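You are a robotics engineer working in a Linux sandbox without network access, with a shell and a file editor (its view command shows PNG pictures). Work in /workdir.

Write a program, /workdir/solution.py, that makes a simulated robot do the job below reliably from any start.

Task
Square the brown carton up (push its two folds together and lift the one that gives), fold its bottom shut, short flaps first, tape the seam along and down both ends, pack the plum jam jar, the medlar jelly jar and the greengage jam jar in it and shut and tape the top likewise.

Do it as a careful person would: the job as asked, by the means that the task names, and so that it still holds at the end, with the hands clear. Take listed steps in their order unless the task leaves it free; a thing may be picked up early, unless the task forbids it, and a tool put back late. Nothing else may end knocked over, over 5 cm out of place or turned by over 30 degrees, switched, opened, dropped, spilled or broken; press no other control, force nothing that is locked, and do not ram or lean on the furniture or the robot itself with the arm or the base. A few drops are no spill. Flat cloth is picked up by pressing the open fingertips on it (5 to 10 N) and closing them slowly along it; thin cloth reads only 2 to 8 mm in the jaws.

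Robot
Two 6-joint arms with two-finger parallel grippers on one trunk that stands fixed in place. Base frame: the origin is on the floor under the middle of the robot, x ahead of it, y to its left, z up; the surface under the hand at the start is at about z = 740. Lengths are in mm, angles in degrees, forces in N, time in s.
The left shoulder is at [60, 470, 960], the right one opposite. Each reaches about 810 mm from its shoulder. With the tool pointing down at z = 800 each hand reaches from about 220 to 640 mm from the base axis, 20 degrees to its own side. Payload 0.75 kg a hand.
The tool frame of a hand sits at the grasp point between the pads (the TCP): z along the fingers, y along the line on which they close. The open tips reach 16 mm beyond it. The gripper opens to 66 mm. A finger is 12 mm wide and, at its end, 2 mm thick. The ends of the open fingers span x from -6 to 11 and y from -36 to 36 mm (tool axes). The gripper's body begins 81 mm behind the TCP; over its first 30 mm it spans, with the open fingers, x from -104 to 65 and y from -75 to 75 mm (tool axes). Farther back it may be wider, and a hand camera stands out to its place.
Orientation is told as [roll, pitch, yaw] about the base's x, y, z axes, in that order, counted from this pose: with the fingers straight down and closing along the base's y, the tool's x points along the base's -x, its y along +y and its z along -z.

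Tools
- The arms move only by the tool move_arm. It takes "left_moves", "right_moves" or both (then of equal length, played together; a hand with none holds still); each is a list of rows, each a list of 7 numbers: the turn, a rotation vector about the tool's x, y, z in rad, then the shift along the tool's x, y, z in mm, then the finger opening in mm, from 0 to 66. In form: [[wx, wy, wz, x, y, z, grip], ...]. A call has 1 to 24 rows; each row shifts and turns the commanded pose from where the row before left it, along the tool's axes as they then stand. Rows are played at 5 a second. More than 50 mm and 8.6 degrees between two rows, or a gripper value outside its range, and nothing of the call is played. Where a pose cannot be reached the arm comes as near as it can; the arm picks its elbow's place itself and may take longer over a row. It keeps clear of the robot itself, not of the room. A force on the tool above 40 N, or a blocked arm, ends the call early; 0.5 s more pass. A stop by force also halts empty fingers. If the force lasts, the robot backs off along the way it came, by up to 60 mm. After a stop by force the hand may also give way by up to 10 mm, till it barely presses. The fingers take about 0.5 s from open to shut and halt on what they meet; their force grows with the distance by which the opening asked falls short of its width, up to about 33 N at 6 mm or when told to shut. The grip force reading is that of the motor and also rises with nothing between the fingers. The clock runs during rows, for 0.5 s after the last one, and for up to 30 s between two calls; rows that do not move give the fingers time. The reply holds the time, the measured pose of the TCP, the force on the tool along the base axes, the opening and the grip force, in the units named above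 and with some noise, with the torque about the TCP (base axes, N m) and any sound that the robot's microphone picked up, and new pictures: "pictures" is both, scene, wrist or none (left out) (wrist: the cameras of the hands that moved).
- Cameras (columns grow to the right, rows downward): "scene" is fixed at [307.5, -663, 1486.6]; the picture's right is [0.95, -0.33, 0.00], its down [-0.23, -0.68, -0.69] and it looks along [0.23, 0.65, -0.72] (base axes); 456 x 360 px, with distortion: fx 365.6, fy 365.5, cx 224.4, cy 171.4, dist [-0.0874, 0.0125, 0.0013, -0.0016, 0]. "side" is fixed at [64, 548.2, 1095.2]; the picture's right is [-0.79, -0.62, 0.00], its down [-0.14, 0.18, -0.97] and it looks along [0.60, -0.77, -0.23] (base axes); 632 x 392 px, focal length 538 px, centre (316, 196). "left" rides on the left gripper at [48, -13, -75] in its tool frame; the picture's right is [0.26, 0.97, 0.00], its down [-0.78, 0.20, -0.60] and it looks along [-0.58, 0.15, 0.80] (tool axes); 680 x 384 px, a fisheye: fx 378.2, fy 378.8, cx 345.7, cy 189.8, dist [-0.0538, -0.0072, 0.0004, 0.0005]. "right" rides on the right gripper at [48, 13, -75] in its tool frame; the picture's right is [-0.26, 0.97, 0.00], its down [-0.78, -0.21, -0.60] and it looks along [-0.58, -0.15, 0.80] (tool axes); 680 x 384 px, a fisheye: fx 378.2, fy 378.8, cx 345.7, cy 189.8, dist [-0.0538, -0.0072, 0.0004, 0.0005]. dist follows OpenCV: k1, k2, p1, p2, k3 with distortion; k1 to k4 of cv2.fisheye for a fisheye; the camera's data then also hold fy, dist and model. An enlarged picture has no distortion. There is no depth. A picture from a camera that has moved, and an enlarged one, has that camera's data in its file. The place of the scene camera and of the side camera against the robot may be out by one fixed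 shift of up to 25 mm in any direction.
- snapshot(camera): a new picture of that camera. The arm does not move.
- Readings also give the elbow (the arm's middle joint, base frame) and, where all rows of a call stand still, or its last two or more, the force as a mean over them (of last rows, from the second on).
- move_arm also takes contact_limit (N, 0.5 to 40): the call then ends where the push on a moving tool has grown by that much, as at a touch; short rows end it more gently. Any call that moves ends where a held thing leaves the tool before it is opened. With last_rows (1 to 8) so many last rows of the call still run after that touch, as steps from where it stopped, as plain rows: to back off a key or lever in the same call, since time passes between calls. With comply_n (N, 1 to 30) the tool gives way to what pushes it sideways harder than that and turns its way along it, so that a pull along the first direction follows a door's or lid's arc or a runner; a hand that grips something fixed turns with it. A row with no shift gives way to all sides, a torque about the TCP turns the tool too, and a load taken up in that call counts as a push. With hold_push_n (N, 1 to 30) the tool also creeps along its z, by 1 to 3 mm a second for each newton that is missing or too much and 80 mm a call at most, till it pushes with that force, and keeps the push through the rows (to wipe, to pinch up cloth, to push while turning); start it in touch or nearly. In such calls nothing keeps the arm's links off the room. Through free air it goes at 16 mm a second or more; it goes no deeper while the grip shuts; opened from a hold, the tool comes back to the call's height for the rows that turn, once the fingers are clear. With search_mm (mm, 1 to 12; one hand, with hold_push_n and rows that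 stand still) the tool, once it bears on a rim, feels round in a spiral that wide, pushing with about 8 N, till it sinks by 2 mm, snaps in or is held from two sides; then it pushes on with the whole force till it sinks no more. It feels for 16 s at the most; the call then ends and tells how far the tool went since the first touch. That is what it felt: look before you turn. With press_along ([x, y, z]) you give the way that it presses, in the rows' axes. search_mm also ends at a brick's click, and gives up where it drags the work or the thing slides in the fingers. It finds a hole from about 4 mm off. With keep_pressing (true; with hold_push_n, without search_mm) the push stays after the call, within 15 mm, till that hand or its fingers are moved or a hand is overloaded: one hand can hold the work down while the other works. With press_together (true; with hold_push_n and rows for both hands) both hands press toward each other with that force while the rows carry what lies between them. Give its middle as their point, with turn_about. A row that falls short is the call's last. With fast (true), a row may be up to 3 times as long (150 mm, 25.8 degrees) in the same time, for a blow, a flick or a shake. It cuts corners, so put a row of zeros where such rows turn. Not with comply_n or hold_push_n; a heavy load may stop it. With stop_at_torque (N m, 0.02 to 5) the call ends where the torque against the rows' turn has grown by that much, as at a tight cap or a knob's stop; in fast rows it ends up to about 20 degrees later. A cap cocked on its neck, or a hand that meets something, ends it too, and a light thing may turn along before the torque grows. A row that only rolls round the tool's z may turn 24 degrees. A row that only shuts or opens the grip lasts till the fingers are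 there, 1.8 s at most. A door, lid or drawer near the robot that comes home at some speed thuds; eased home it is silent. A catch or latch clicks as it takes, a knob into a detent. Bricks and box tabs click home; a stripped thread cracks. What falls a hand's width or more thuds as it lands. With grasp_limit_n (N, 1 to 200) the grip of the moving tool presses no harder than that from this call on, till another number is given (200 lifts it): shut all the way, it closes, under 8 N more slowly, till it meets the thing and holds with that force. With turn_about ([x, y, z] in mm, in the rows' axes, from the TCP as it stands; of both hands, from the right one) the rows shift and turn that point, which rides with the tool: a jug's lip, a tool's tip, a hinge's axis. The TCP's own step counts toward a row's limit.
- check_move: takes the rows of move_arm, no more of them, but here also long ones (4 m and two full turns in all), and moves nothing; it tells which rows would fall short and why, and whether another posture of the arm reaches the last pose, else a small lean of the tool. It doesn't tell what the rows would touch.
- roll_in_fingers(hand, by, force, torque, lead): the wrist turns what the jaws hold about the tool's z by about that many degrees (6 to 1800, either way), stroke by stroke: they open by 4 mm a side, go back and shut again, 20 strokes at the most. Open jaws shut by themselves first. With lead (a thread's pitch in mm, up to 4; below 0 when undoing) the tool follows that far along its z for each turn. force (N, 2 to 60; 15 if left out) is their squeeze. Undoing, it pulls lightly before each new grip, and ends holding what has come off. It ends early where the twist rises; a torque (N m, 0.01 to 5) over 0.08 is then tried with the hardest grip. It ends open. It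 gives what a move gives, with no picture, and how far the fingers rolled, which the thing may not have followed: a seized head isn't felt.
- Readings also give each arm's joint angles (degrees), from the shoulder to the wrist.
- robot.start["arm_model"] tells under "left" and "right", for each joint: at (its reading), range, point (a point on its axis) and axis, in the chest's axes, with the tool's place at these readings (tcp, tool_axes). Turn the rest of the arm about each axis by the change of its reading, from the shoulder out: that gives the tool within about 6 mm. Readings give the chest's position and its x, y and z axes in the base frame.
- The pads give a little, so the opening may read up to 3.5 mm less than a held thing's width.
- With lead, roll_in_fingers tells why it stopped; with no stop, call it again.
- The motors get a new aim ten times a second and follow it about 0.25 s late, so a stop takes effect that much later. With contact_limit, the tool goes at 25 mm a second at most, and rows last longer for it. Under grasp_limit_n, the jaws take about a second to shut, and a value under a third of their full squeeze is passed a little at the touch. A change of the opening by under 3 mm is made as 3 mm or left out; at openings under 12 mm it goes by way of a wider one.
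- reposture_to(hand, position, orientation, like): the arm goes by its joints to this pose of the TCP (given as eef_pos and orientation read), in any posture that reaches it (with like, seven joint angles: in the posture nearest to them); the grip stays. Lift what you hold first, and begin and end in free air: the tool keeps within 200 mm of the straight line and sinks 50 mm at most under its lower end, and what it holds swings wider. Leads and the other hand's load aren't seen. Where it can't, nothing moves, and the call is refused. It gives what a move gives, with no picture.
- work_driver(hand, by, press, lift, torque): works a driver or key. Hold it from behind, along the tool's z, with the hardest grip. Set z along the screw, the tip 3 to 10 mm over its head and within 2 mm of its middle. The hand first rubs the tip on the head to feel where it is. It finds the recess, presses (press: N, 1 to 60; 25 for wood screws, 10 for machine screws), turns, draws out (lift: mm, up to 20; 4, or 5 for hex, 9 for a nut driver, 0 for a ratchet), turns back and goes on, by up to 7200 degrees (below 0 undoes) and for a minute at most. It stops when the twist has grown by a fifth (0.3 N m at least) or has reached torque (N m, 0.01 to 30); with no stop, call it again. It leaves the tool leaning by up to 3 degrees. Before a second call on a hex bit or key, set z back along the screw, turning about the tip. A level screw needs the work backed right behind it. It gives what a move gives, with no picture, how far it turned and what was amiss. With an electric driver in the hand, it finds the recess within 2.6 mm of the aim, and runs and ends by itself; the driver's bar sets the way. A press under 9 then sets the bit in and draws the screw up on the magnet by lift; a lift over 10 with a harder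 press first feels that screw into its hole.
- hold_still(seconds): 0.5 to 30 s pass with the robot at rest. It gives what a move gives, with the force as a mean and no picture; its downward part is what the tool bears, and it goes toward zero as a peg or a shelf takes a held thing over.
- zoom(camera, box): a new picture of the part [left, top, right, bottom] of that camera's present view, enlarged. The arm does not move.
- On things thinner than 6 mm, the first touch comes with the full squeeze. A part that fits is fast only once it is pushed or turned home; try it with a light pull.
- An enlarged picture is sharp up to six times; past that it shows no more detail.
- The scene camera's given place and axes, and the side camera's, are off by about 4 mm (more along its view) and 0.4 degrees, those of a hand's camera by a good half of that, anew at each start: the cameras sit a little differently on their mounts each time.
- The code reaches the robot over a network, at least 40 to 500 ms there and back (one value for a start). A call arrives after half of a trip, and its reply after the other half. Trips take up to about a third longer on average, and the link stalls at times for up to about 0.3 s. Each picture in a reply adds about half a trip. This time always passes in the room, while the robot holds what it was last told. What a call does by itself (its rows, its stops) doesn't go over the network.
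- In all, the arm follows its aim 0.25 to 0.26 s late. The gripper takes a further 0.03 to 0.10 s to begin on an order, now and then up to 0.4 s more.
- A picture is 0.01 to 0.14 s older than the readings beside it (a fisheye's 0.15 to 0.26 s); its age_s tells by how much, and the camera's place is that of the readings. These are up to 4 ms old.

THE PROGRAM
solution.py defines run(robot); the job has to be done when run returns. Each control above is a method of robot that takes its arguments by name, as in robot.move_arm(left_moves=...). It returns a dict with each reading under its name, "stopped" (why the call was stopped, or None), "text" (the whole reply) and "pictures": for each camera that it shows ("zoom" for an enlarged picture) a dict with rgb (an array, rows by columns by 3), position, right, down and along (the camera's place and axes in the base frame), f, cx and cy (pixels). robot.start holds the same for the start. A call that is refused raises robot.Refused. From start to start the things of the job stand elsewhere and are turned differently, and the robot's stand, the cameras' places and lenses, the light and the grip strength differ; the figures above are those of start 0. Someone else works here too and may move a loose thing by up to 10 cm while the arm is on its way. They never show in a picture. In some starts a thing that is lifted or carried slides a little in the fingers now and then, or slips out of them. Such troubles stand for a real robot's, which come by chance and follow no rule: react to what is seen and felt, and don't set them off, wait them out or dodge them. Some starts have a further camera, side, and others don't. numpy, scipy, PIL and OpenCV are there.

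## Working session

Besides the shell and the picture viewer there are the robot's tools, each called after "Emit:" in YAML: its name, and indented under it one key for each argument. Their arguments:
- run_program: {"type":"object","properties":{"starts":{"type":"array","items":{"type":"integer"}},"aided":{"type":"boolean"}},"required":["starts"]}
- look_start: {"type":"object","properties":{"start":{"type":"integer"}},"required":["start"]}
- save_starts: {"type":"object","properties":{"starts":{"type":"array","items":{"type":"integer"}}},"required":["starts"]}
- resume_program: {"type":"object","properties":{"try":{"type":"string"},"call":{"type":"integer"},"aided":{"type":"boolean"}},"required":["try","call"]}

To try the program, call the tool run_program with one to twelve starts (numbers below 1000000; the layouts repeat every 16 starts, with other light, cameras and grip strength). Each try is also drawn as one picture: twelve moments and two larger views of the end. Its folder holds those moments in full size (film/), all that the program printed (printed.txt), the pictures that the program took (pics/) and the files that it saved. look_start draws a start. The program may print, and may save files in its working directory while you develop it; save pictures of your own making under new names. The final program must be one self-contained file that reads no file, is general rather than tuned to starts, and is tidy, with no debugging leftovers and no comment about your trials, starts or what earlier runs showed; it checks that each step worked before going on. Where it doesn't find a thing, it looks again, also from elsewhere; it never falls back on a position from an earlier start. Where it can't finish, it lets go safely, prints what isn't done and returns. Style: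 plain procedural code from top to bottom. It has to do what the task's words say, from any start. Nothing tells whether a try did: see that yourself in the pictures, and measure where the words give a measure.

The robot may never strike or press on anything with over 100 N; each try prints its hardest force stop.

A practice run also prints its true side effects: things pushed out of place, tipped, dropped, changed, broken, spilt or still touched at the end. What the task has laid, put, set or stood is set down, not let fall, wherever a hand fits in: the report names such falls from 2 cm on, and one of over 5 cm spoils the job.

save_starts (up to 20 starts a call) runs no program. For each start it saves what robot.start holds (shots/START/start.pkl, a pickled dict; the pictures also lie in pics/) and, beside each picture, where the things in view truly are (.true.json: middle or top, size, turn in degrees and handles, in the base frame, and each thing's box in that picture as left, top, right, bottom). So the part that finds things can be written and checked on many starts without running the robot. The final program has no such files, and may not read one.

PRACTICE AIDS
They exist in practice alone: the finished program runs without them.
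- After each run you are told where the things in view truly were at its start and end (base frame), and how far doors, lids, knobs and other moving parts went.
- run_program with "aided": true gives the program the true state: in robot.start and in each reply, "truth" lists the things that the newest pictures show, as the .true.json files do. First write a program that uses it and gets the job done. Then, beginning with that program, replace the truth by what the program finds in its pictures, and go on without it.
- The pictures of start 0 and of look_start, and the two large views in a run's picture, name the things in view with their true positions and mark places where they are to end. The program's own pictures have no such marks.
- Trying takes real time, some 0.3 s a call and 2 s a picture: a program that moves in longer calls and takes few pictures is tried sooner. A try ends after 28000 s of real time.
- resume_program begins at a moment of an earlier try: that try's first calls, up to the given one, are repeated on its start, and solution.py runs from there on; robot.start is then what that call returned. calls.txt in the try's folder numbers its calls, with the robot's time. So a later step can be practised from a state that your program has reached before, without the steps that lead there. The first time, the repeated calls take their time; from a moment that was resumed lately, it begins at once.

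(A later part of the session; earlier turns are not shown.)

```bash
cd /workdir; python3 -c "import mujoco; print(mujoco.__version__)"; python3 -c "
import importlib.metadata as m
for d in m.distributions(): print(d.metadata['Name'], d.version)"
python3 - <<'E'
import json,glob
for s in range(16):
    T={}
    for f in glob.glob(f'shots/{s}/pics/*.true.json'):
        for t in json.load(open(f))['things']: T[t['name']]=t
    print('---',s, len(T))
    for n,t in T.items():
        if 'flap' in n and 'left top' not in n: continue
        print('  ',n,{k:v for k,v in t.items() if k in('centre','size','yaw','top','pivot','now','foot_top_z')})
E
```

```text
3.10.0
opencv-python-headless 4.12.0.88
PyOpenGL 3.1.10
scipy 1.16.1
pillow 12.3.0
fsspec 2024.12.0
numpy 2.3.5
absl-py 2.2.2
glfw 2.10.0
mujoco 3.10.0
etils 1.12.0
typing_extensions 4.15.0
importlib_resources 6.4.4
zipp 3.21.0
--- 0 15
   brown carton {'centre': [497.0, -119.0, 742.0], 'size': [200.0, 96.0, 4.0], 'yaw': -86.0, 'foot_top_z': [740.0, 743.0]}
   plum jam jar {'centre': [435.0, 91.0, 772.0], 'size': [51.0, 51.0, 64.0], 'yaw': 158.0, 'foot_top_z': [740.0, 804.0]}
   brown carton inside {'top': [455.0, -122.0, 813.0], 'size': [188.0, 128.0], 'yaw': -86.0}
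   medlar jelly jar {'centre': [532.0, 63.0, 772.0], 'size': [51.0, 51.0, 64.0], 'yaw': 121.0, 'foot_top_z': [740.0, 804.0]}
   greengage jam jar {'centre': [642.0, 91.0, 772.0], 'size': [51.0, 51.0, 64.0], 'yaw': 161.0, 'foot_top_z': [740.0, 804.0]}
   brown carton left wall {'centre': [495.0, -89.0, 748.0], 'pivot': [500.0, -158.0, 749.0], 'now': 2.0}
   brown carton back wall {'centre': [507.0, -258.0, 751.0], 'pivot': [514.0, -358.0, 749.0], 'now': 178.0}
   brown carton right wall {'centre': [509.0, -288.0, 744.0], 'pivot': [504.0, -218.0, 743.0], 'now': 2.0}
   brown carton left top flap {'centre': [574.0, -83.0, 748.0], 'pivot': [539.0, -85.0, 748.0], 'now': 0.0}
--- 1 16
   brown carton {'centre': [379.0, -160.0, 742.0], 'size': [200.0, 96.0, 4.0], 'yaw': -85.0, 'foot_top_z': [740.0, 743.0]}
   plum jam jar {'centre': [295.0, 57.0, 772.0], 'size': [51.0, 51.0, 64.0], 'yaw': -99.0, 'foot_top_z': [740.0, 804.0]}
   brown carton inside {'top': [337.0, -163.0, 813.0], 'size': [188.0, 128.0], 'yaw': -85.0}
   medlar jelly jar {'centre': [396.0, 198.0, 772.0], 'size': [51.0, 51.0, 64.0], 'yaw': 4.0, 'foot_top_z': [740.0, 804.0]}
   greengage jam jar {'centre': [448.0, 3.0, 772.0], 'size': [51.0, 51.0, 64.0], 'yaw': -42.0, 'foot_top_z': [740.0, 804.0]}
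   brown carton left wall {'centre': [376.0, -130.0, 748.0], 'pivot': [382.0, -200.0, 749.0], 'now': 2.0}
   brown carton left top flap {'centre': [456.0, -123.0, 748.0], 'pivot': [421.0, -126.0, 748.0], 'now': 0.0}
   brown carton back wall {'centre': [391.0, -299.0, 751.0], 'pivot': [399.0, -399.0, 749.0], 'now': 178.0}
   brown carton right wall {'centre': [393.0, -330.0, 744.0], 'pivot': [387.0, -260.0, 743.0], 'now': 2.0}
--- 2 16
   brown carton {'centre': [429.0, -66.0, 742.0], 'size': [200.0, 96.0, 4.0], 'yaw': -78.0, 'foot_top_z': [740.0, 743.0]}
   plum jam jar {'centre': [284.0, 167.0, 772.0], 'size': [51.0, 51.0, 64.0], 'yaw': -147.0, 'foot_top_z': [740.0, 804.0]}
   brown carton inside {'top': [388.0, -75.0, 813.0], 'size': [188.0, 128.0], 'yaw': -78.0}
   medlar jelly jar {'centre': [421.0, 375.0, 772.0], 'size': [51.0, 51.0, 64.0], 'yaw': 125.0, 'foot_top_z': [740.0, 804.0]}
   greengage jam jar {'centre': [491.0, 258.0, 772.0], 'size': [51.0, 51.0, 64.0], 'yaw': -63.0, 'foot_top_z': [740.0, 804.0]}
   brown carton left wall {'centre': [423.0, -36.0, 748.0], 'pivot': [438.0, -105.0, 749.0], 'now': 2.0}
   brown carton left top flap {'centre': [501.0, -20.0, 748.0], 'pivot': [466.0, -27.0, 748.0], 'now': 0.0}
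   brown carton back wall {'centre': [458.0, -203.0, 751.0], 'pivot': [479.0, -300.0, 749.0], 'now': 178.0}
   brown carton right wall {'centre': [465.0, -232.0, 744.0], 'pivot': [450.0, -164.0, 743.0], 'now': 2.0}
   leaflet {'centre': [753.0, -96.0, 873.0], 'size': [420.0, 193.0, 265.0], 'yaw': -97.0, 'foot_top_z': [740.0, 1005.0]}
--- 3 13
   brown carton {'centre': [455.0, -180.0, 742.0], 'size': [200.0, 96.0, 4.0], 'yaw': -90.0, 'foot_top_z': [740.0, 743.0]}
   plum jam jar {'centre': [611.0, 124.0, 772.0], 'size': [51.0, 51.0, 64.0], 'yaw': 173.0, 'foot_top_z': [740.0, 804.0]}
   brown carton inside {'top': [413.0, -180.0, 813.0], 'size': [188.0, 128.0], 'yaw': -90.0}
   medlar jelly jar {'centre': [398.0, 19.0, 772.0], 'size': [51.0, 51.0, 64.0], 'yaw': -171.0, 'foot_top_z': [740.0, 804.0]}
   greengage jam jar {'centre': [532.0, 57.0, 772.0], 'size': [51.0, 51.0, 64.0], 'yaw': 177.0, 'foot_top_z': [740.0, 804.0]}
   brown carton left wall {'centre': [455.0, -150.0, 748.0], 'pivot': [455.0, -220.0, 749.0], 'now': 2.0}
   brown carton left top flap {'centre': [535.0, -150.0, 748.0], 'pivot': [499.0, -150.0, 748.0], 'now': 0.0}
   brown carton back wall {'centre': [455.0, -320.0, 751.0], 'pivot': [455.0, -420.0, 749.0], 'now': 178.0}
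--- 4 16
   brown carton {'centre': [395.0, 4.0, 742.0], 'size': [200.0, 96.0, 4.0], 'yaw': -79.0, 'foot_top_z': [740.0, 743.0]}
   plum jam jar {'centre': [576.0, 185.0, 772.0], 'size': [51.0, 51.0, 64.0], 'yaw': -12.0, 'foot_top_z': [740.0, 804.0]}
   brown carton inside {'top': [353.0, -4.0, 813.0], 'size': [188.0, 128.0], 'yaw': -79.0}
   medlar jelly jar {'centre': [343.0, 278.0, 772.0], 'size': [51.0, 51.0, 64.0], 'yaw': -140.0, 'foot_top_z': [740.0, 804.0]}
   greengage jam jar {'centre': [433.0, 246.0, 772.0], 'size': [51.0, 51.0, 64.0], 'yaw': 154.0, 'foot_top_z': [740.0, 804.0]}
   brown carton left wall {'centre': [389.0, 33.0, 748.0], 'pivot': [402.0, -35.0, 749.0], 'now': 2.0}
   brown carton back wall {'centre': [421.0, -134.0, 751.0], 'pivot': [440.0, -232.0, 749.0], 'now': 178.0}
   brown carton left top flap {'centre': [467.0, 49.0, 748.0], 'pivot': [432.0, 42.0, 748.0], 'now': 0.0}
   brown carton right wall {'centre': [427.0, -163.0, 744.0], 'pivot': [414.0, -94.0, 743.0], 'now': 2.0}
--- 5 16
   brown carton {'centre': [355.0, -180.0, 742.0], 'size': [200.0, 96.0, 4.0], 'yaw': -90.0, 'foot_top_z': [740.0, 743.0]}
   plum jam jar {'centre': [555.0, -36.0, 772.0], 'size': [51.0, 51.0, 64.0], 'yaw': 58.0, 'foot_top_z': [740.0, 804.0]}
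   brown carton inside {'top': [313.0, -180.0, 813.0], 'size': [188.0, 128.0], 'yaw': -90.0}
   medlar jelly jar {'centre': [570.0, 92.0, 772.0], 'size': [51.0, 51.0, 64.0], 'yaw': -178.0, 'foot_top_z': [740.0, 804.0]}
   greengage jam jar {'centre': [350.0, 116.0, 772.0], 'size': [51.0, 51.0, 64.0], 'yaw': 142.0, 'foot_top_z': [740.0, 804.0]}
   brown carton left wall {'centre': [355.0, -150.0, 748.0], 'pivot': [355.0, -220.0, 749.0], 'now': 2.0}
   brown carton left top flap {'centre': [435.0, -150.0, 748.0], 'pivot': [399.0, -150.0, 748.0], 'now': 0.0}
   brown carton back wall {'centre': [355.0, -320.0, 751.0], 'pivot': [355.0, -420.0, 749.0], 'now': 178.0}
   brown carton right wall {'centre': [355.0, -350.0, 744.0], 'pivot': [355.0, -280.0, 743.0], 'now': 2.0}
--- 6 16
   brown carton {'centre': [268.0, -156.0, 742.0], 'size': [200.0, 96.0, 4.0], 'yaw': -92.0, 'foot_top_z': [740.0, 743.0]}
   plum jam jar {'centre': [379.0, 238.0, 772.0], 'size': [51.0, 51.0, 64.0], 'yaw': -120.0, 'foot_top_z': [740.0, 804.0]}
   brown carton inside {'top': [226.0, -154.0, 813.0], 'size': [188.0, 128.0], 'yaw': -92.0}
   medlar jelly jar {'centre': [323.0, 158.0, 772.0], 'size': [51.0, 51.0, 64.0], 'yaw': -87.0, 'foot_top_z': [740.0, 804.0]}
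   greengage jam jar {'centre': [417.0, 37.0, 772.0], 'size': [51.0, 51.0, 64.0], 'yaw': 110.0, 'foot_top_z': [740.0, 804.0]}
   brown carton left top flap {'centre': [349.0, -129.0, 748.0], 'pivot': [314.0, -127.0, 748.0], 'now': 0.0}
   brown carton left wall {'centre': [270.0, -126.0, 748.0], 'pivot': [267.0, -196.0, 749.0], 'now': 2.0}
   brown carton back wall {'centre': [263.0, -295.0, 751.0], 'pivot': [259.0, -395.0, 749.0], 'now': 178.0}
   brown carton right wall {'centre': [262.0, -326.0, 744.0], 'pivot': [264.0, -256.0, 743.0], 'now': 2.0}
   leaflet {'centre': [610.0, -202.0, 873.0], 'size': [420.0, 193.0, 265.0], 'yaw': -86.0, 'foot_top_z': [740.0, 1005.0]}
--- 7 14
   plum jam jar {'centre': [353.0, 208.0, 772.0], 'size': [51.0, 51.0, 64.0], 'yaw': -123.0, 'foot_top_z': [740.0, 804.0]}
   brown carton inside {'top': [455.0, -174.0, 813.0], 'size': [188.0, 128.0], 'yaw': -118.0}
   medlar jelly jar {'centre': [597.0, -11.0, 772.0], 'size': [51.0, 51.0, 64.0], 'yaw': 117.0, 'foot_top_z': [740.0, 804.0]}
   greengage jam jar {'centre': [318.0, 62.0, 772.0], 'size': [51.0, 51.0, 64.0], 'yaw': 75.0, 'foot_top_z': [740.0, 804.0]}
   brown carton back wall {'centre': [426.0, -318.0, 751.0], 'pivot': [379.0, -406.0, 749.0], 'now': 178.0}
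   brown carton left wall {'centre': [506.0, -168.0, 748.0], 'pivot': [473.0, -230.0, 749.0], 'now': 2.0}
   brown carton right wall {'centre': [412.0, -344.0, 744.0], 'pivot': [445.0, -283.0, 743.0], 'now': 2.0}
   brown carton left top flap {'centre': [577.0, -205.0, 748.0], 'pivot': [545.0, -189.0, 748.0], 'now': 0.0}
--- 8 15
   brown carton {'centre': [244.0, -193.0, 742.0], 'size': [200.0, 96.0, 4.0], 'yaw': -90.0, 'foot_top_z': [740.0, 743.0]}
   plum jam jar {'centre': [376.0, -17.0, 772.0], 'size': [51.0, 51.0, 64.0], 'yaw': 174.0, 'foot_top_z': [740.0, 804.0]}
   brown carton inside {'top': [202.0, -193.0, 813.0], 'size': [188.0, 128.0], 'yaw': -90.0}
   medlar jelly jar {'centre': [478.0, 169.0, 772.0], 'size': [51.0, 51.0, 64.0], 'yaw': -24.0, 'foot_top_z': [740.0, 804.0]}
   greengage jam jar {'centre': [324.0, 157.0, 772.0], 'size': [51.0, 51.0, 64.0], 'yaw': -11.0, 'foot_top_z': [740.0, 804.0]}
   brown carton left top flap {'centre': [324.0, -162.0, 748.0], 'pivot': [288.0, -162.0, 748.0], 'now': 0.0}
   brown carton back wall {'centre': [245.0, -333.0, 751.0], 'pivot': [246.0, -433.0, 749.0], 'now': 178.0}
   brown carton left wall {'centre': [244.0, -163.0, 748.0], 'pivot': [244.0, -233.0, 749.0], 'now': 2.0}
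   red tape gun {'centre': [419.0, -515.0, 769.0], 'size': [307.0, 125.0, 58.0], 'yaw': 22.0, 'foot_top_z': [740.0, 798.0]}
   leaflet {'centre': [729.0, -209.0, 873.0], 'size': [420.0, 193.0, 265.0], 'yaw': -93.0, 'foot_top_z': [740.0, 1005.0]}
--- 9 16
   brown carton {'centre': [405.0, -180.0, 742.0], 'size': [200.0, 96.0, 4.0], 'yaw': -90.0, 'foot_top_z': [740.0, 743.0]}
   plum jam jar {'centre': [334.0, 20.0, 772.0], 'size': [51.0, 51.0, 64.0], 'yaw': 50.0, 'foot_top_z': [740.0, 804.0]}
   brown carton inside {'top': [363.0, -180.0, 813.0], 'size': [188.0, 128.0], 'yaw': -90.0}
   medlar jelly jar {'centre': [402.0, 155.0, 772.0], 'size': [51.0, 51.0, 64.0], 'yaw': -104.0, 'foot_top_z': [740.0, 804.0]}
   greengage jam jar {'centre': [612.0, -48.0, 772.0], 'size': [51.0, 51.0, 64.0], 'yaw': 80.0, 'foot_top_z': [740.0, 804.0]}
   brown carton left wall {'centre': [405.0, -150.0, 748.0], 'pivot': [405.0, -220.0, 749.0], 'now': 2.0}
   brown carton left top flap {'centre': [485.0, -150.0, 748.0], 'pivot': [449.0, -150.0, 748.0], 'now': 0.0}
   brown carton back wall {'centre': [405.0, -320.0, 751.0], 'pivot': [405.0, -420.0, 749.0], 'now': 178.0}
   brown carton right wall {'centre': [405.0, -350.0, 744.0], 'pivot': [405.0, -280.0, 743.0], 'now': 2.0}
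--- 10 16
   brown carton {'centre': [400.0, -66.0, 742.0], 'size': [200.0, 96.0, 4.0], 'yaw': -82.0, 'foot_top_z': [740.0, 743.0]}
   plum jam jar {'centre': [335.0, 126.0, 772.0], 'size': [51.0, 51.0, 64.0], 'yaw': -27.0, 'foot_top_z': [740.0, 804.0]}
   brown carton inside {'top': [358.0, -72.0, 813.0], 'size': [188.0, 128.0], 'yaw': -82.0}
   medlar jelly jar {'centre': [233.0, 108.0, 772.0], 'size': [51.0, 51.0, 64.0], 'yaw': -91.0, 'foot_top_z': [740.0, 804.0]}
   greengage jam jar {'centre': [471.0, 122.0, 772.0], 'size': [51.0, 51.0, 64.0], 'yaw': 98.0, 'foot_top_z': [740.0, 804.0]}
   brown carton back wall {'centre': [420.0, -204.0, 751.0], 'pivot': [434.0, -303.0, 749.0], 'now': 178.0}
   brown carton left wall {'centre': [395.0, -36.0, 748.0], 'pivot': [405.0, -105.0, 749.0], 'now': 2.0}
   brown carton right wall {'centre': [424.0, -234.0, 744.0], 'pivot': [414.0, -165.0, 743.0], 'now': 2.0}
   brown carton left top flap {'centre': [474.0, -24.0, 748.0], 'pivot': [439.0, -29.0, 748.0], 'now': 0.0}
--- 11 15
   plum jam jar {'centre': [545.0, 98.0, 772.0], 'size': [51.0, 51.0, 64.0], 'yaw': -124.0, 'foot_top_z': [740.0, 804.0]}
   brown carton inside {'top': [421.0, -125.0, 813.0], 'size': [188.0, 128.0], 'yaw': -82.0}
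   medlar jelly jar {'centre': [399.0, 36.0, 772.0], 'size': [51.0, 51.0, 64.0], 'yaw': -115.0, 'foot_top_z': [740.0, 804.0]}
   greengage jam jar {'centre': [354.0, 118.0, 772.0], 'size': [51.0, 51.0, 64.0], 'yaw': 81.0, 'foot_top_z': [740.0, 804.0]}
   brown carton left wall {'centre': [459.0, -89.0, 748.0], 'pivot': [468.0, -159.0, 749.0], 'now': 2.0}
   brown carton back wall {'centre': [482.0, -258.0, 751.0], 'pivot': [495.0, -357.0, 749.0], 'now': 178.0}
   brown carton left top flap {'centre': [539.0, -79.0, 748.0], 'pivot': [503.0, -84.0, 748.0], 'now': 0.0}
   brown carton right wall {'centre': [485.0, -288.0, 744.0], 'pivot': [476.0, -218.0, 743.0], 'now': 2.0}
--- 12 14
   brown carton {'centre': [476.0, -116.0, 742.0], 'size': [200.0, 96.0, 4.0], 'yaw': -98.0, 'foot_top_z': [740.0, 743.0]}
   plum jam jar {'centre': [483.0, 85.0, 772.0], 'size': [51.0, 51.0, 64.0], 'yaw': 6.0, 'foot_top_z': [740.0, 804.0]}
   brown carton inside {'top': [435.0, -110.0, 813.0], 'size': [188.0, 128.0], 'yaw': -98.0}
   medlar jelly jar {'centre': [362.0, 207.0, 772.0], 'size': [51.0, 51.0, 64.0], 'yaw': -20.0, 'foot_top_z': [740.0, 804.0]}
   greengage jam jar {'centre': [559.0, 124.0, 772.0], 'size': [51.0, 51.0, 64.0], 'yaw': -9.0, 'foot_top_z': [740.0, 804.0]}
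   brown carton back wall {'centre': [456.0, -254.0, 751.0], 'pivot': [442.0, -353.0, 749.0], 'now': 178.0}
   brown carton left wall {'centre': [481.0, -86.0, 748.0], 'pivot': [471.0, -155.0, 749.0], 'now': 2.0}
   brown carton left top flap {'centre': [560.0, -97.0, 748.0], 'pivot': [524.0, -92.0, 748.0], 'now': 0.0}
   red tape gun {'centre': [495.0, -454.0, 769.0], 'size': [307.0, 125.0, 58.0], 'yaw': 33.0, 'foot_top_z': [740.0, 798.0]}
--- 13 16
   brown carton {'centre': [359.0, -215.0, 742.0], 'size': [200.0, 96.0, 4.0], 'yaw': -6.0, 'foot_top_z': [740.0, 743.0]}
   plum jam jar {'centre': [404.0, -14.0, 772.0], 'size': [51.0, 51.0, 64.0], 'yaw': 19.0, 'foot_top_z': [740.0, 804.0]}
   brown carton inside {'top': [354.0, -256.0, 813.0], 'size': [188.0, 128.0], 'yaw': -6.0}
   medlar jelly jar {'centre': [434.0, 85.0, 772.0], 'size': [51.0, 51.0, 64.0], 'yaw': -146.0, 'foot_top_z': [740.0, 804.0]}
   greengage jam jar {'centre': [553.0, 38.0, 772.0], 'size': [51.0, 51.0, 64.0], 'yaw': -20.0, 'foot_top_z': [740.0, 804.0]}
   red tape gun {'centre': [405.0, -503.0, 769.0], 'size': [307.0, 125.0, 58.0], 'yaw': -7.0, 'foot_top_z': [740.0, 798.0]}
   brown carton back wall {'centre': [498.0, -230.0, 751.0], 'pivot': [597.0, -241.0, 749.0], 'now': 178.0}
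   brown carton left top flap {'centre': [338.0, -132.0, 748.0], 'pivot': [334.0, -167.0, 748.0], 'now': 0.0}
   brown carton left wall {'centre': [329.0, -211.0, 748.0], 'pivot': [398.0, -219.0, 749.0], 'now': 2.0}
   leaflet {'centre': [746.0, -266.0, 873.0], 'size': [420.0, 193.0, 265.0], 'yaw': -80.0, 'foot_top_z': [740.0, 1005.0]}
--- 14 16
   brown carton {'centre': [281.0, -178.0, 742.0], 'size': [200.0, 96.0, 4.0], 'yaw': -83.0, 'foot_top_z': [740.0, 743.0]}
   plum jam jar {'centre': [507.0, 77.0, 772.0], 'size': [51.0, 51.0, 64.0], 'yaw': 62.0, 'foot_top_z': [740.0, 804.0]}
   brown carton inside {'top': [239.0, -183.0, 813.0], 'size': [188.0, 128.0], 'yaw': -83.0}
   medlar jelly jar {'centre': [393.0, 205.0, 772.0], 'size': [51.0, 51.0, 64.0], 'yaw': 174.0, 'foot_top_z': [740.0, 804.0]}
   greengage jam jar {'centre': [342.0, 19.0, 772.0], 'size': [51.0, 51.0, 64.0], 'yaw': -60.0, 'foot_top_z': [740.0, 804.0]}
   brown carton left top flap {'centre': [357.0, -139.0, 748.0], 'pivot': [321.0, -143.0, 748.0], 'now': 0.0}
   brown carton left wall {'centre': [278.0, -148.0, 748.0], 'pivot': [286.0, -218.0, 749.0], 'now': 2.0}
   brown carton back wall {'centre': [298.0, -317.0, 751.0], 'pivot': [309.0, -417.0, 749.0], 'now': 178.0}
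   brown carton right wall {'centre': [301.0, -347.0, 744.0], 'pivot': [293.0, -278.0, 743.0], 'now': 2.0}
--- 15 16
   brown carton {'centre': [305.0, -30.0, 742.0], 'size': [200.0, 96.0, 4.0], 'yaw': -90.0, 'foot_top_z': [740.0, 743.0]}
   plum jam jar {'centre': [423.0, 109.0, 772.0], 'size': [51.0, 51.0, 64.0], 'yaw': -175.0, 'foot_top_z': [740.0, 804.0]}
   brown carton inside {'top': [263.0, -30.0, 813.0], 'size': [188.0, 128.0], 'yaw': -90.0}
   medlar jelly jar {'centre': [442.0, 321.0, 772.0], 'size': [51.0, 51.0, 64.0], 'yaw': -161.0, 'foot_top_z': [740.0, 804.0]}
   greengage jam jar {'centre': [529.0, 125.0, 772.0], 'size': [51.0, 51.0, 64.0], 'yaw': -35.0, 'foot_top_z': [740.0, 804.0]}
   brown carton left wall {'centre': [305.0, 0.0, 748.0], 'pivot': [305.0, -70.0, 749.0], 'now': 2.0}
   brown carton back wall {'centre': [305.0, -170.0, 751.0], 'pivot': [305.0, -270.0, 749.0], 'now': 178.0}
   brown carton left top flap {'centre': [385.0, 0.0, 748.0], 'pivot': [349.0, 0.0, 748.0], 'now': 0.0}
   brown carton right wall {'centre': [305.0, -200.0, 744.0], 'pivot': [305.0, -130.0, 743.0], 'now': 2.0}
```

```bash
cd /workdir; mkdir -p v; python3 - <<'E'
from PIL import Image
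for cam in ['scene','side']:
    ims=[Image.open(f'shots/{s}/pics/000_{cam}.png') for s in range(16)]
    print([i.size for i in ims])
    w,h=ims[0].size
    M=Image.new('RGB',(w*4,h*4))
    for i,im in enumerate(ims): M.paste(im,((i%4)*w,(i//4)*h))
    M.save(f'v/all_{cam}.png')
E
```

```text
[(456, 360), (456, 360), (456, 360), (456, 360), (456, 360), (456, 360), (456, 360), (456, 360), (456, 360), (456, 360), (456, 360), (456, 360), (456, 360), (456, 360), (456, 360), (456, 360)]
[(632, 392), (632, 392), (632, 392), (632, 392), (632, 392), (632, 392), (632, 392), (632, 392), (632, 392), (632, 392), (632, 392), (632, 392), (632, 392), (632, 392), (632, 392), (632, 392)]
```

View /workdir/v/all_scene.png

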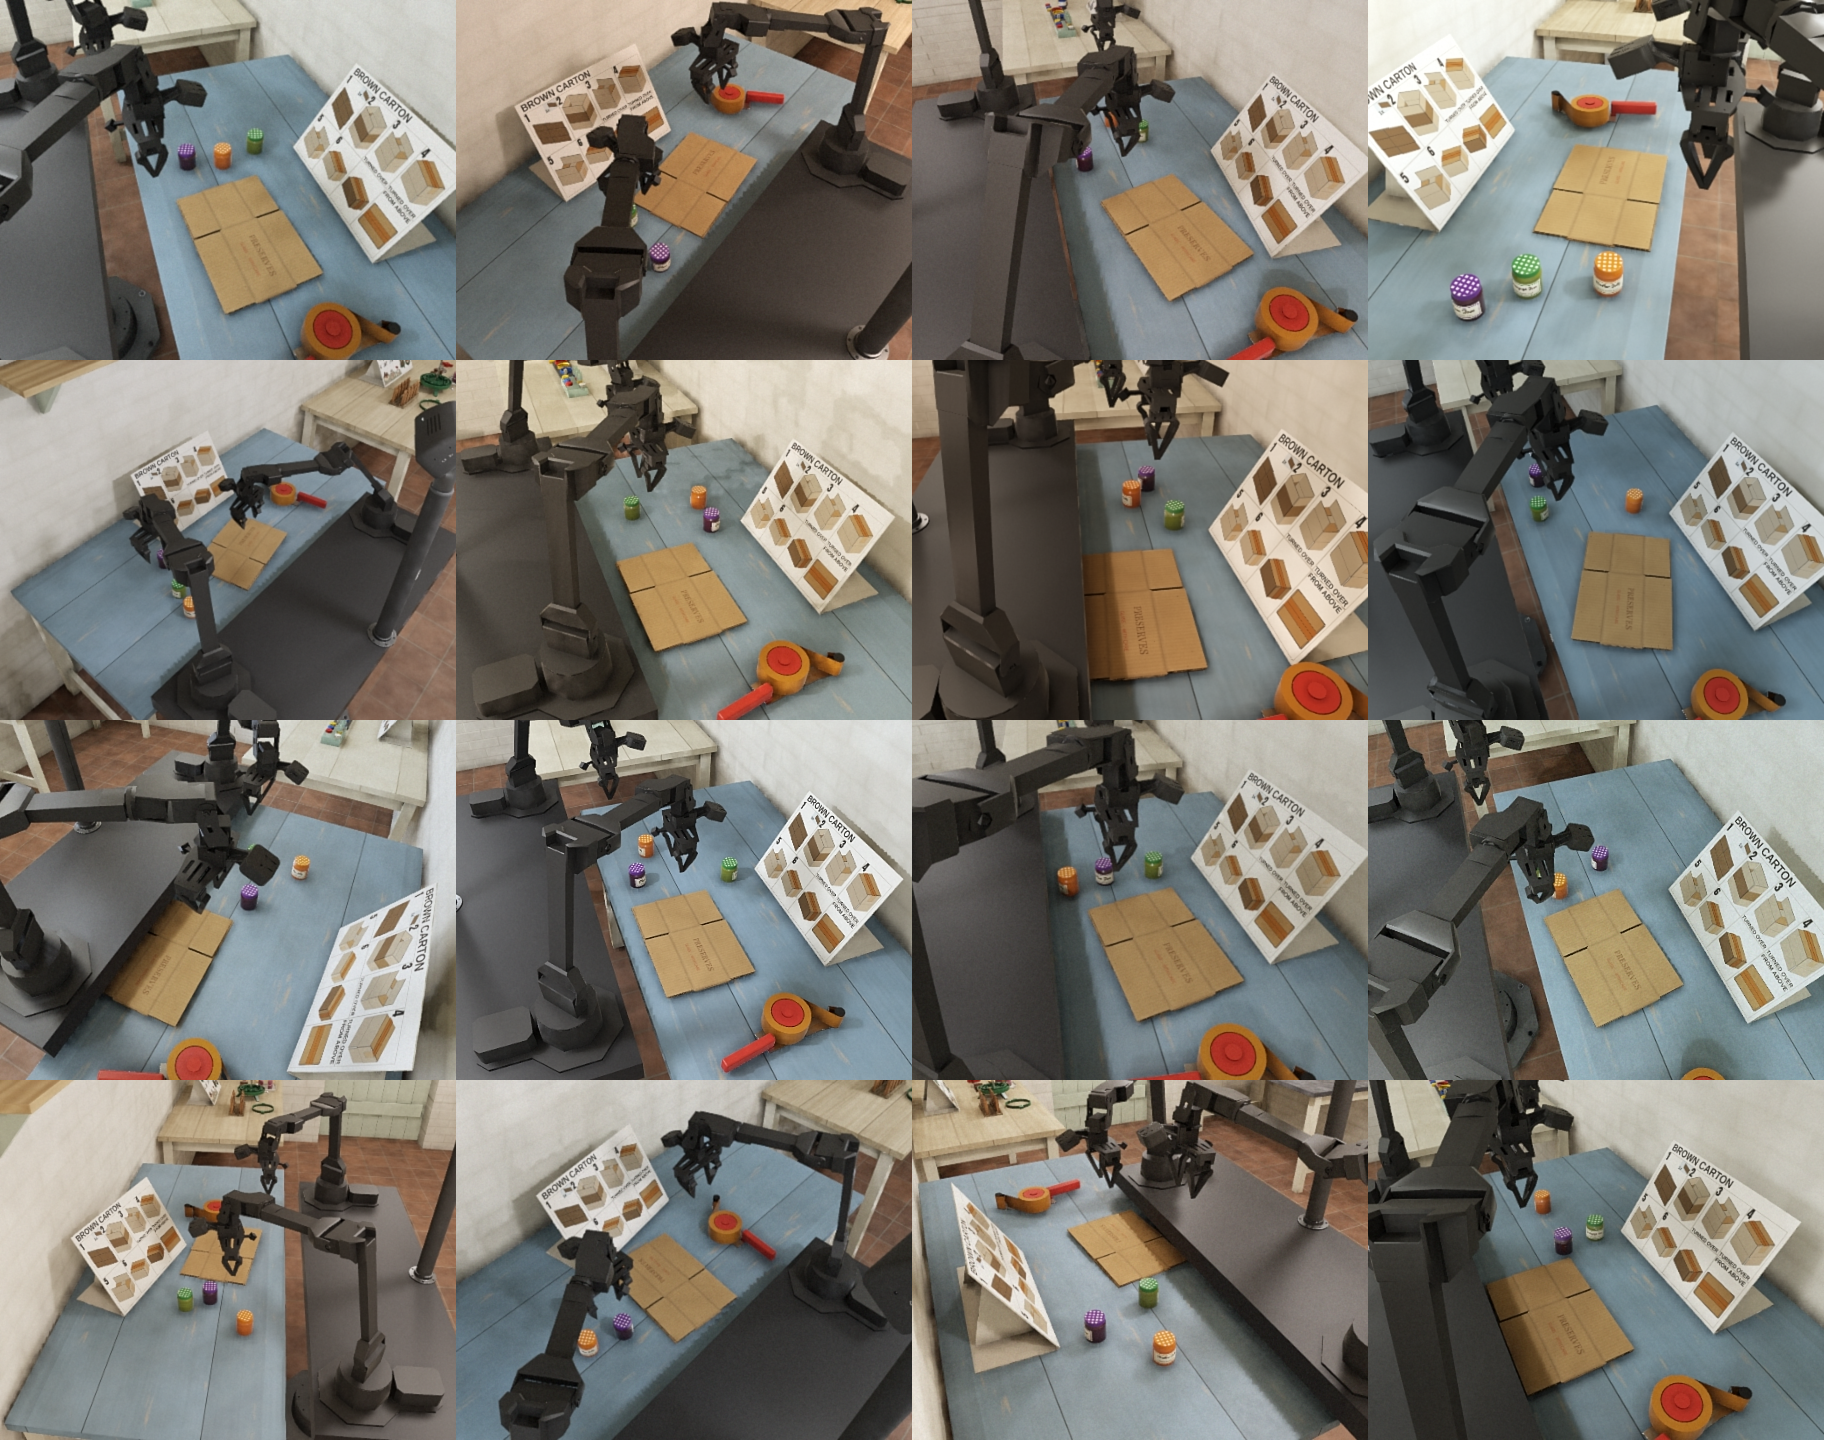

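View /workdir/v/all_side.png

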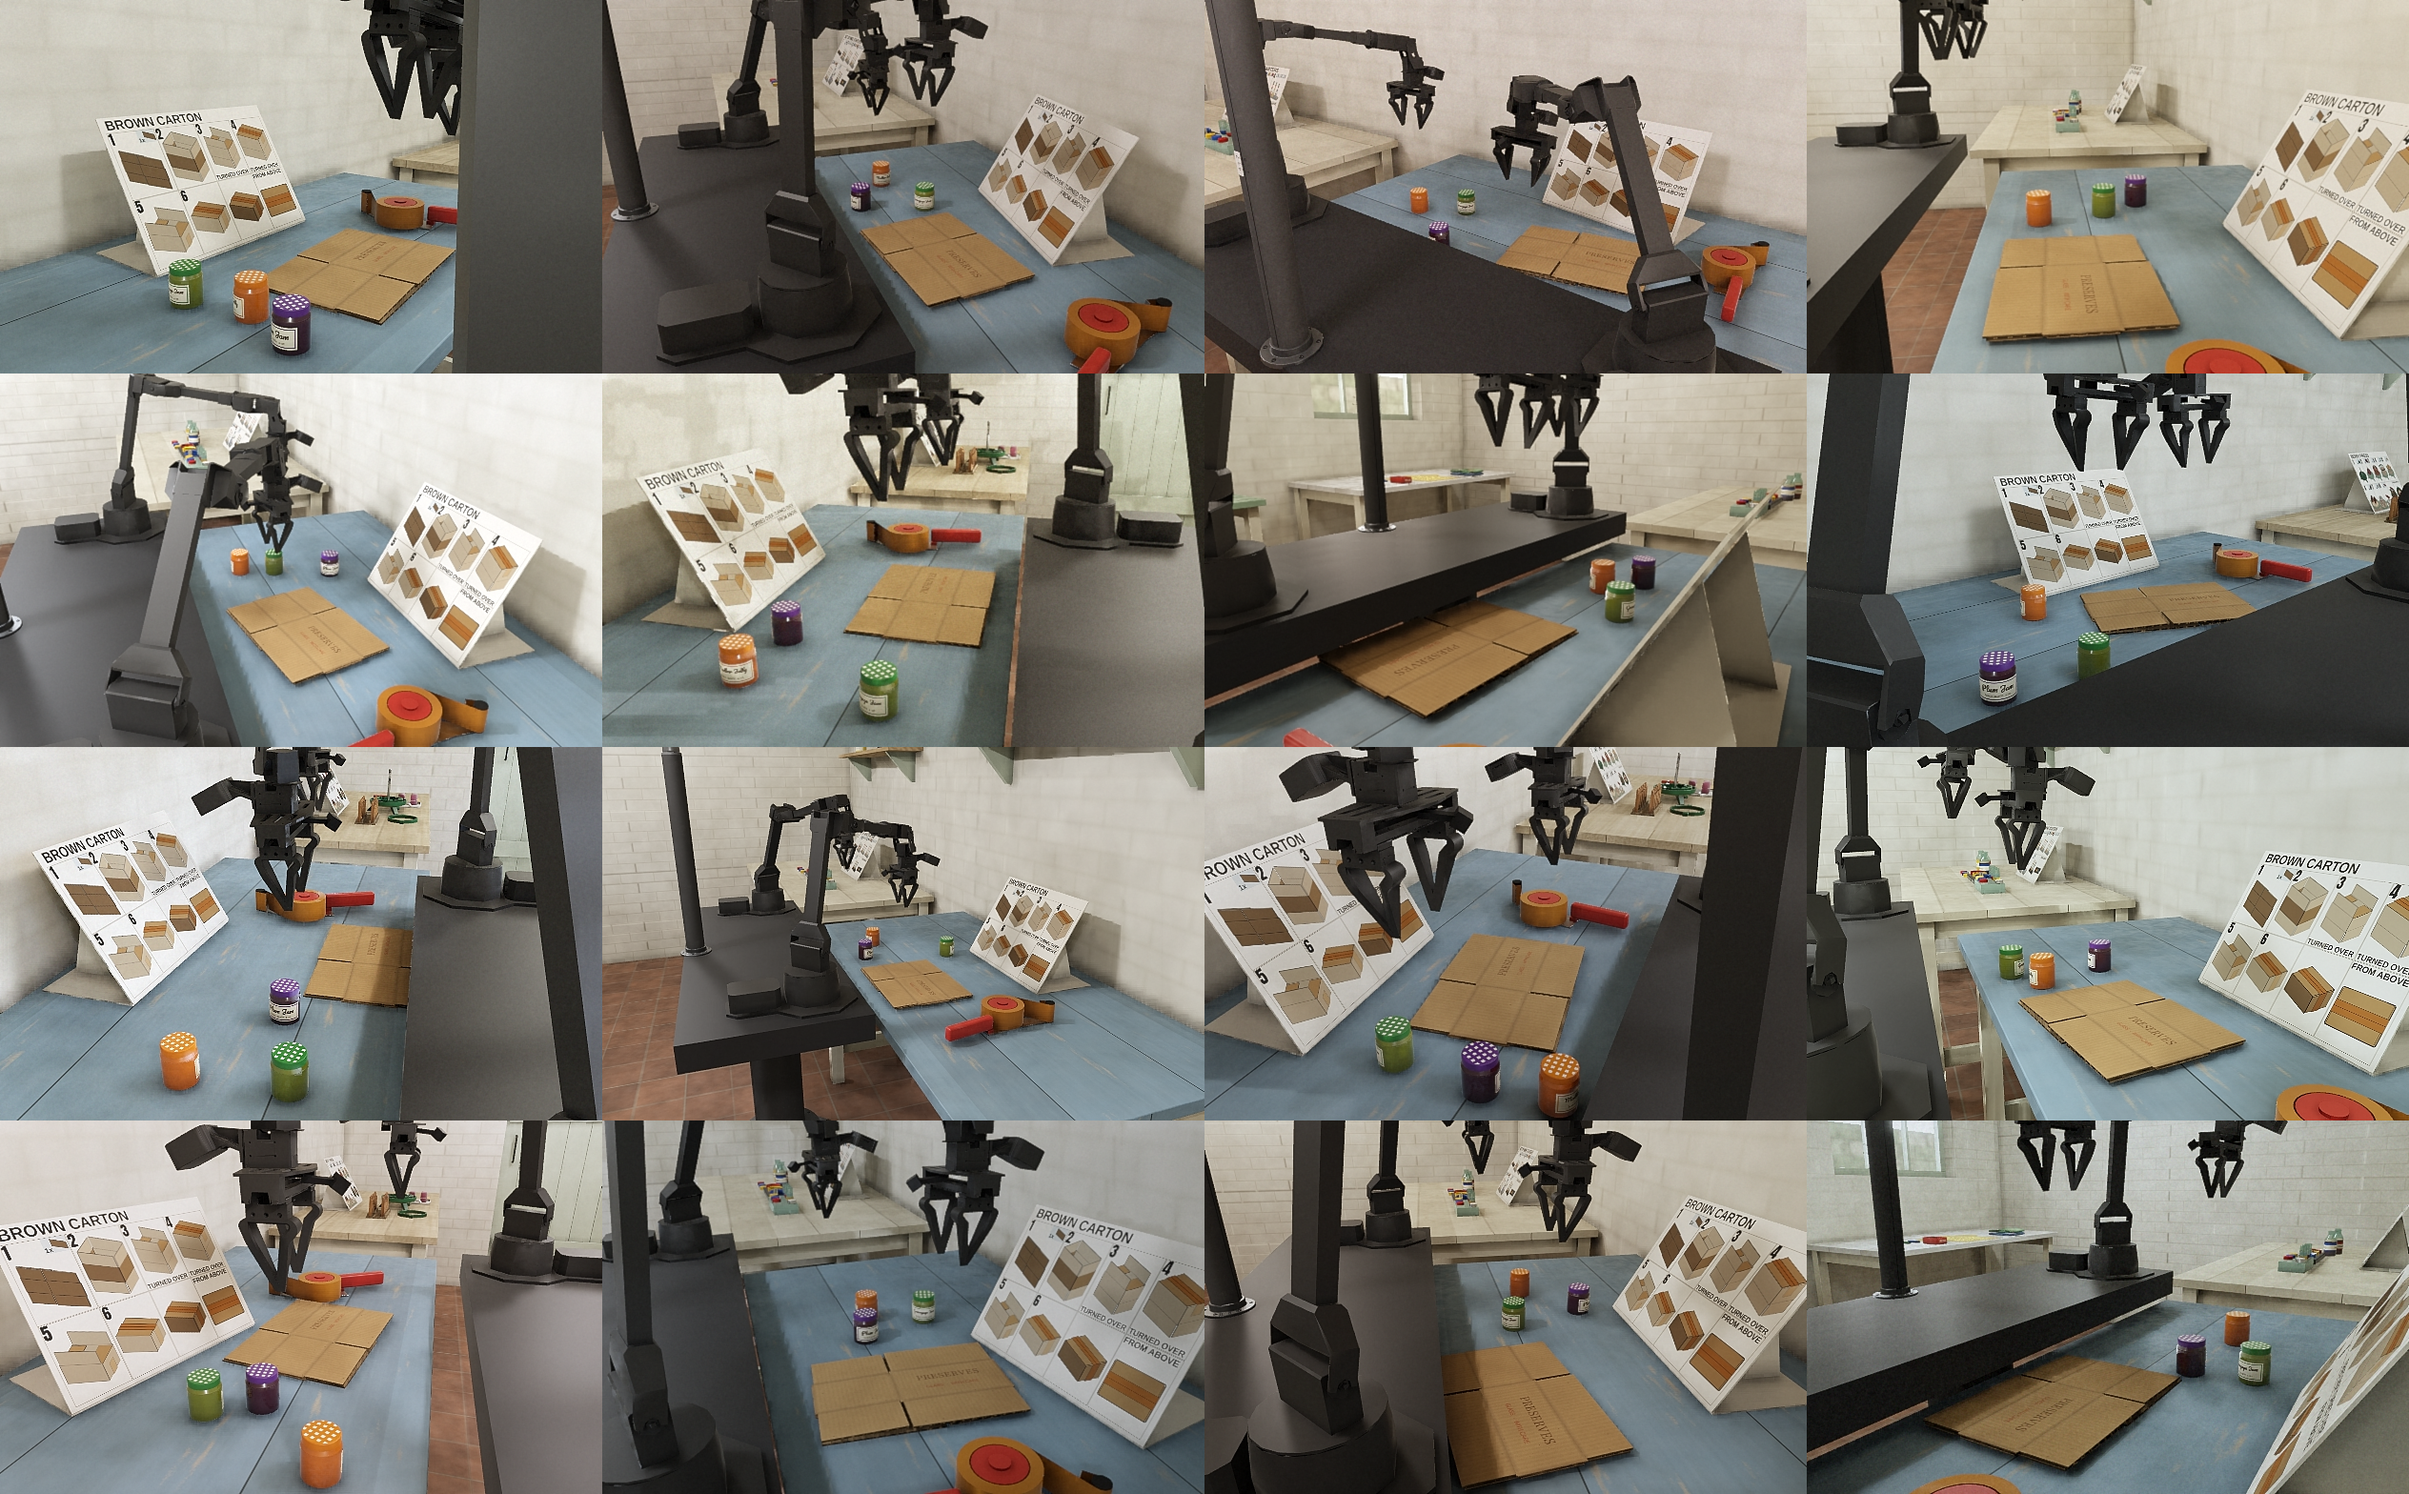

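```bash
cd /workdir; cat > solution.py <<'E'
import numpy as np, pickle
from PIL import Image
from scipy.spatial.transform import Rotation as Rot
R0=np.diag([-1.,1.,-1.])
def pose(r,h):
    return np.array(r[h+'_eef_pos'],float), Rot.from_euler('xyz',r[h+'_orientation'],degrees=True).as_matrix()@R0
def run(robot):
    r=robot.start
    print(r.keys())
    print(r.get('truth'))
    def z(cam,box,name):
        q=robot.zoom(camera=cam,box=box)
        p=q['pictures']['zoom']
        print(name,{k:(v.shape if k=='rgb' else v) for k,v in p.items()}, q['text'][:300])
        Image.fromarray(p['rgb']).save(name+'.png')
    z('side',[0,60,290,330],'leaf')
    z('side',[270,130,450,230],'gun_side')
    z('scene',[0,60,200,260],'leaf2')
    z('scene',[170,80,310,150],'gun_scene')
    q=robot.hold_still(seconds=1)
    print(q['text'])
    print(q.keys())
E
```

```text
(no output)
```

Emit:
run_program:
  starts: [12]
  aided: true

```text
start 12: the program ran to its end; ended at 3 s after 5 calls; force stops 0; side effects: none; picture: runs/002_start12/film.png
truly, at the start (base frame, mm): brown carton middle [476.0, -116.0, 742.0], turned -98.0 degrees; plum jam jar middle [483.0, 85.0, 772.0], turned 6.0 degrees; brown carton inside top [435.0, -110.0, 813.0], turned -98.0 degrees; medlar jelly jar middle [362.0, 207.0, 772.0], turned -20.0 degrees; greengage jam jar middle [559.0, 124.0, 772.0], turned -9.0 degrees; brown carton back bottom flap middle [373.0, -242.0, 751.0], turned to 0.0 degrees (shut 90.0, open 0.0); brown carton front bottom flap middle [393.0, -104.0, 742.0], turned to 0.0 degrees (shut 90.0, open 0.0); brown carton left bottom flap middle [401.0, -75.0, 748.0], turned to 0.0 degrees (shut 90.0, open 0.0); brown carton back wall middle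 [456.0, -254.0, 751.0], turned to 178.0 degrees (shut 90.0, open 0.0); brown carton left wall middle [481.0, -86.0, 748.0], turned to 2.0 degrees (shut 90.0, open 0.0); brown carton back top flap middle [539.0, -266.0, 751.0], turned to 0.0 degrees (shut 90.0, open 0.0); brown carton left top flap middle [560.0, -97.0, 748.0], turned to 0.0 degrees (shut 90.0, open 0.0); brown carton front top flap middle [559.0, -128.0, 742.0], turned to 0.0 degrees (shut 90.0, open 0.0); red tape gun middle [495.0, -454.0, 769.0], turned 33.0 degrees
truly, at the end (base frame, mm): brown carton middle [476.0, -116.0, 742.0], turned -98.0 degrees; plum jam jar middle [483.0, 85.0, 772.0], turned 6.0 degrees; brown carton inside top [435.0, -110.0, 813.0], turned -98.0 degrees; medlar jelly jar middle [362.0, 207.0, 772.0], turned -20.0 degrees; greengage jam jar middle [559.0, 124.0, 772.0], turned -9.0 degrees; brown carton back bottom flap middle [373.0, -242.0, 751.0], turned to 0.0 degrees (shut 90.0, open 0.0); brown carton front bottom flap middle [393.0, -104.0, 742.0], turned to 0.0 degrees (shut 90.0, open 0.0); brown carton left bottom flap middle [401.0, -75.0, 748.0], turned to 0.0 degrees (shut 90.0, open 0.0); brown carton back wall middle [456.0, -254.0, 751.0], turned to 178.0 degrees (shut 90.0, open 0.0); brown carton left wall middle [481.0, -86.0, 748.0], turned to 2.0 degrees (shut 90.0, open 0.0); brown carton back top flap middle [539.0, -266.0, 751.0], turned to 0.0 degrees (shut 90.0, open 0.0); brown carton left top flap middle [560.0, -97.0, 748.0], turned to 0.0 degrees (shut 90.0, open 0.0); brown carton front top flap middle [559.0, -128.0, 742.0], turned to 0.0 degrees (shut 90.0, open 0.0); red tape gun middle [495.0, -454.0, 769.0], turned 33.0 degrees
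truly, parts that move: brown carton back bottom flap turns from 90 (shut) to 0 (open) degrees: 0 at the start, 0 to 0 on the way, 0 at the end; brown carton front bottom flap turns from 90 (shut) to 0 (open) degrees: 0 at the start, 0 to 0 on the way, 0 at the end; brown carton left bottom flap turns from 90 (shut) to 0 (open) degrees: 0 at the start, 0 to 0 on the way, 0 at the end; brown carton back wall turns from 90 (shut) to 0 (open) degrees: 178 at the start, 178 to 178 on the way, 178 at the end; brown carton left wall turns from 90 (shut) to 0 (open) degrees: 2 at the start, 2 to 2 on the way, 2 at the end; brown carton back top flap turns from 90 (shut) to 0 (open) degrees: 0 at the start, 0 to 0 on the way, 0 at the end; brown carton left top flap turns from 90 (shut) to 0 (open) degrees: 0 at the start, 0 to 0 on the way, 0 at the end; brown carton front top flap turns from 90 (shut) to 0 (open) degrees: 0 at the start, 0 to 0 on the way, 0 at the end
op_z': [740.0, 798.0], 'handles': [[426.0, -519.0, 769.0]]}]
leaf {'position': array([ 277.6,  663.7, 1133. ]), 'right': array([-0.9608, -0.2773,  0.    ]), 'down': array([-0.0984,  0.341 , -0.9349]), 'along': array([ 0.2592, -0.8982, -0.3549]), 'f': 701.0, 'cx': 458.8, 'cy': 197.5, 'age_s': 0.083, 'rgb': (392, 632, 3)} 1.45 times; it has an f, cx and cy of its own
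gun_side {'position': array([ 277.6,  663.7, 1133. ]), 'right': array([-0.9608, -0.2773,  0.    ]), 'down': array([-0.0984,  0.341 , -0.9349]), 'along': array([ 0.2592, -0.8982, -0.3549]), 'f': 1695.2, 'cx': 161.5, 'cy': 252.2, 'age_s': 0.06, 'rgb': (392, 632, 3)} 3.51 times; it has an f, cx and cy of its own
leaf2 {'position': array([ 348.1, 1197.2, 1779.4]), 'right': array([-0.9951, -0.0991,  0.    ]), 'down': array([-0.0593,  0.5952, -0.8014]), 'along': array([ 0.0795, -0.7975, -0.5981]), 'f': 805.1, 'cx': 438.3, 'cy': 200.8, 'age_s': 0.085, 'rgb': (360, 456, 3)} 1.76 times; it has an f, cx and cy of its own
gun_scene {'position': array([ 348.1, 1197.2, 1779.4]), 'right': array([-0.9951, -0.0991,  0.    ]), 'down': array([-0.0593,  0.5952, -0.8014]), 'along': array([ 0.0795, -0.7975, -0.5981]), 'f': 1483.7, 'cx': 176.5, 'cy': 363.5, 'age_s': 0.099, 'rgb': (360, 456, 3)} 3.23 times; it has an f, cx and cy of its own
time_s: 2.8
left_eef_pos: [402.1, 216.3, 1005.6]
left_orientation: [0.4, 0.5, -0.2]
left_ft_force: [0.9, -0.8, 0.8]
left_mean force: [1.9, -1.26, 0.87]
left_wrist_torque: [0.07, 0.07, 0.04]
left_gripper_width: 66.1
left_grip_force: 0.0
left_joint angles: [36.5, 13.9, 0.0, 82.1, 0.0, 84.7, 36.3]
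left_elbow: [164.1, 392.9, 1237.0]
right_eef_pos: [317.3, -155.3, 1050.4]
right_orientation: [-0.6, 0.4, 0.2]
right_ft_force: [1.5, 2.9, 1.6]
right_mean force: [1.81, 2.05, 1.4]
right_wrist_torque: [-0.08, 0.08, -0.02]
right_gripper_width: 66.1
right_grip_force: 0.0
right_joint angles: [50.7, 9.6, 0.0, 79.5, 0.0, 91.6, 50.5]
right_elbow: [129.0, -385.8, 1246.0]
chest position: [-0.0, 0.1, 959.9]
chest axes: [[1.0, 0.0, 0.0], [0.0, 1.0, 0.0], [0.0, 0.0, 1.0]]
dict_keys(['stopped', 'text', 'time_s', 'left_eef_pos', 'left_orientation', 'left_ft_force', 'left_mean force', 'left_wrist_torque', 'left_gripper_width', 'left_grip_force', 'left_joint angles', 'left_elbow', 'right_eef_pos', 'right_orientation', 'right_ft_force', 'right_mean force', 'right_wrist_torque', 'right_gripper_width', 'right_grip_force', 'right_joint angles', 'right_elbow', 'chest position', 'chest axes', 'truth', 'pictures'])
```

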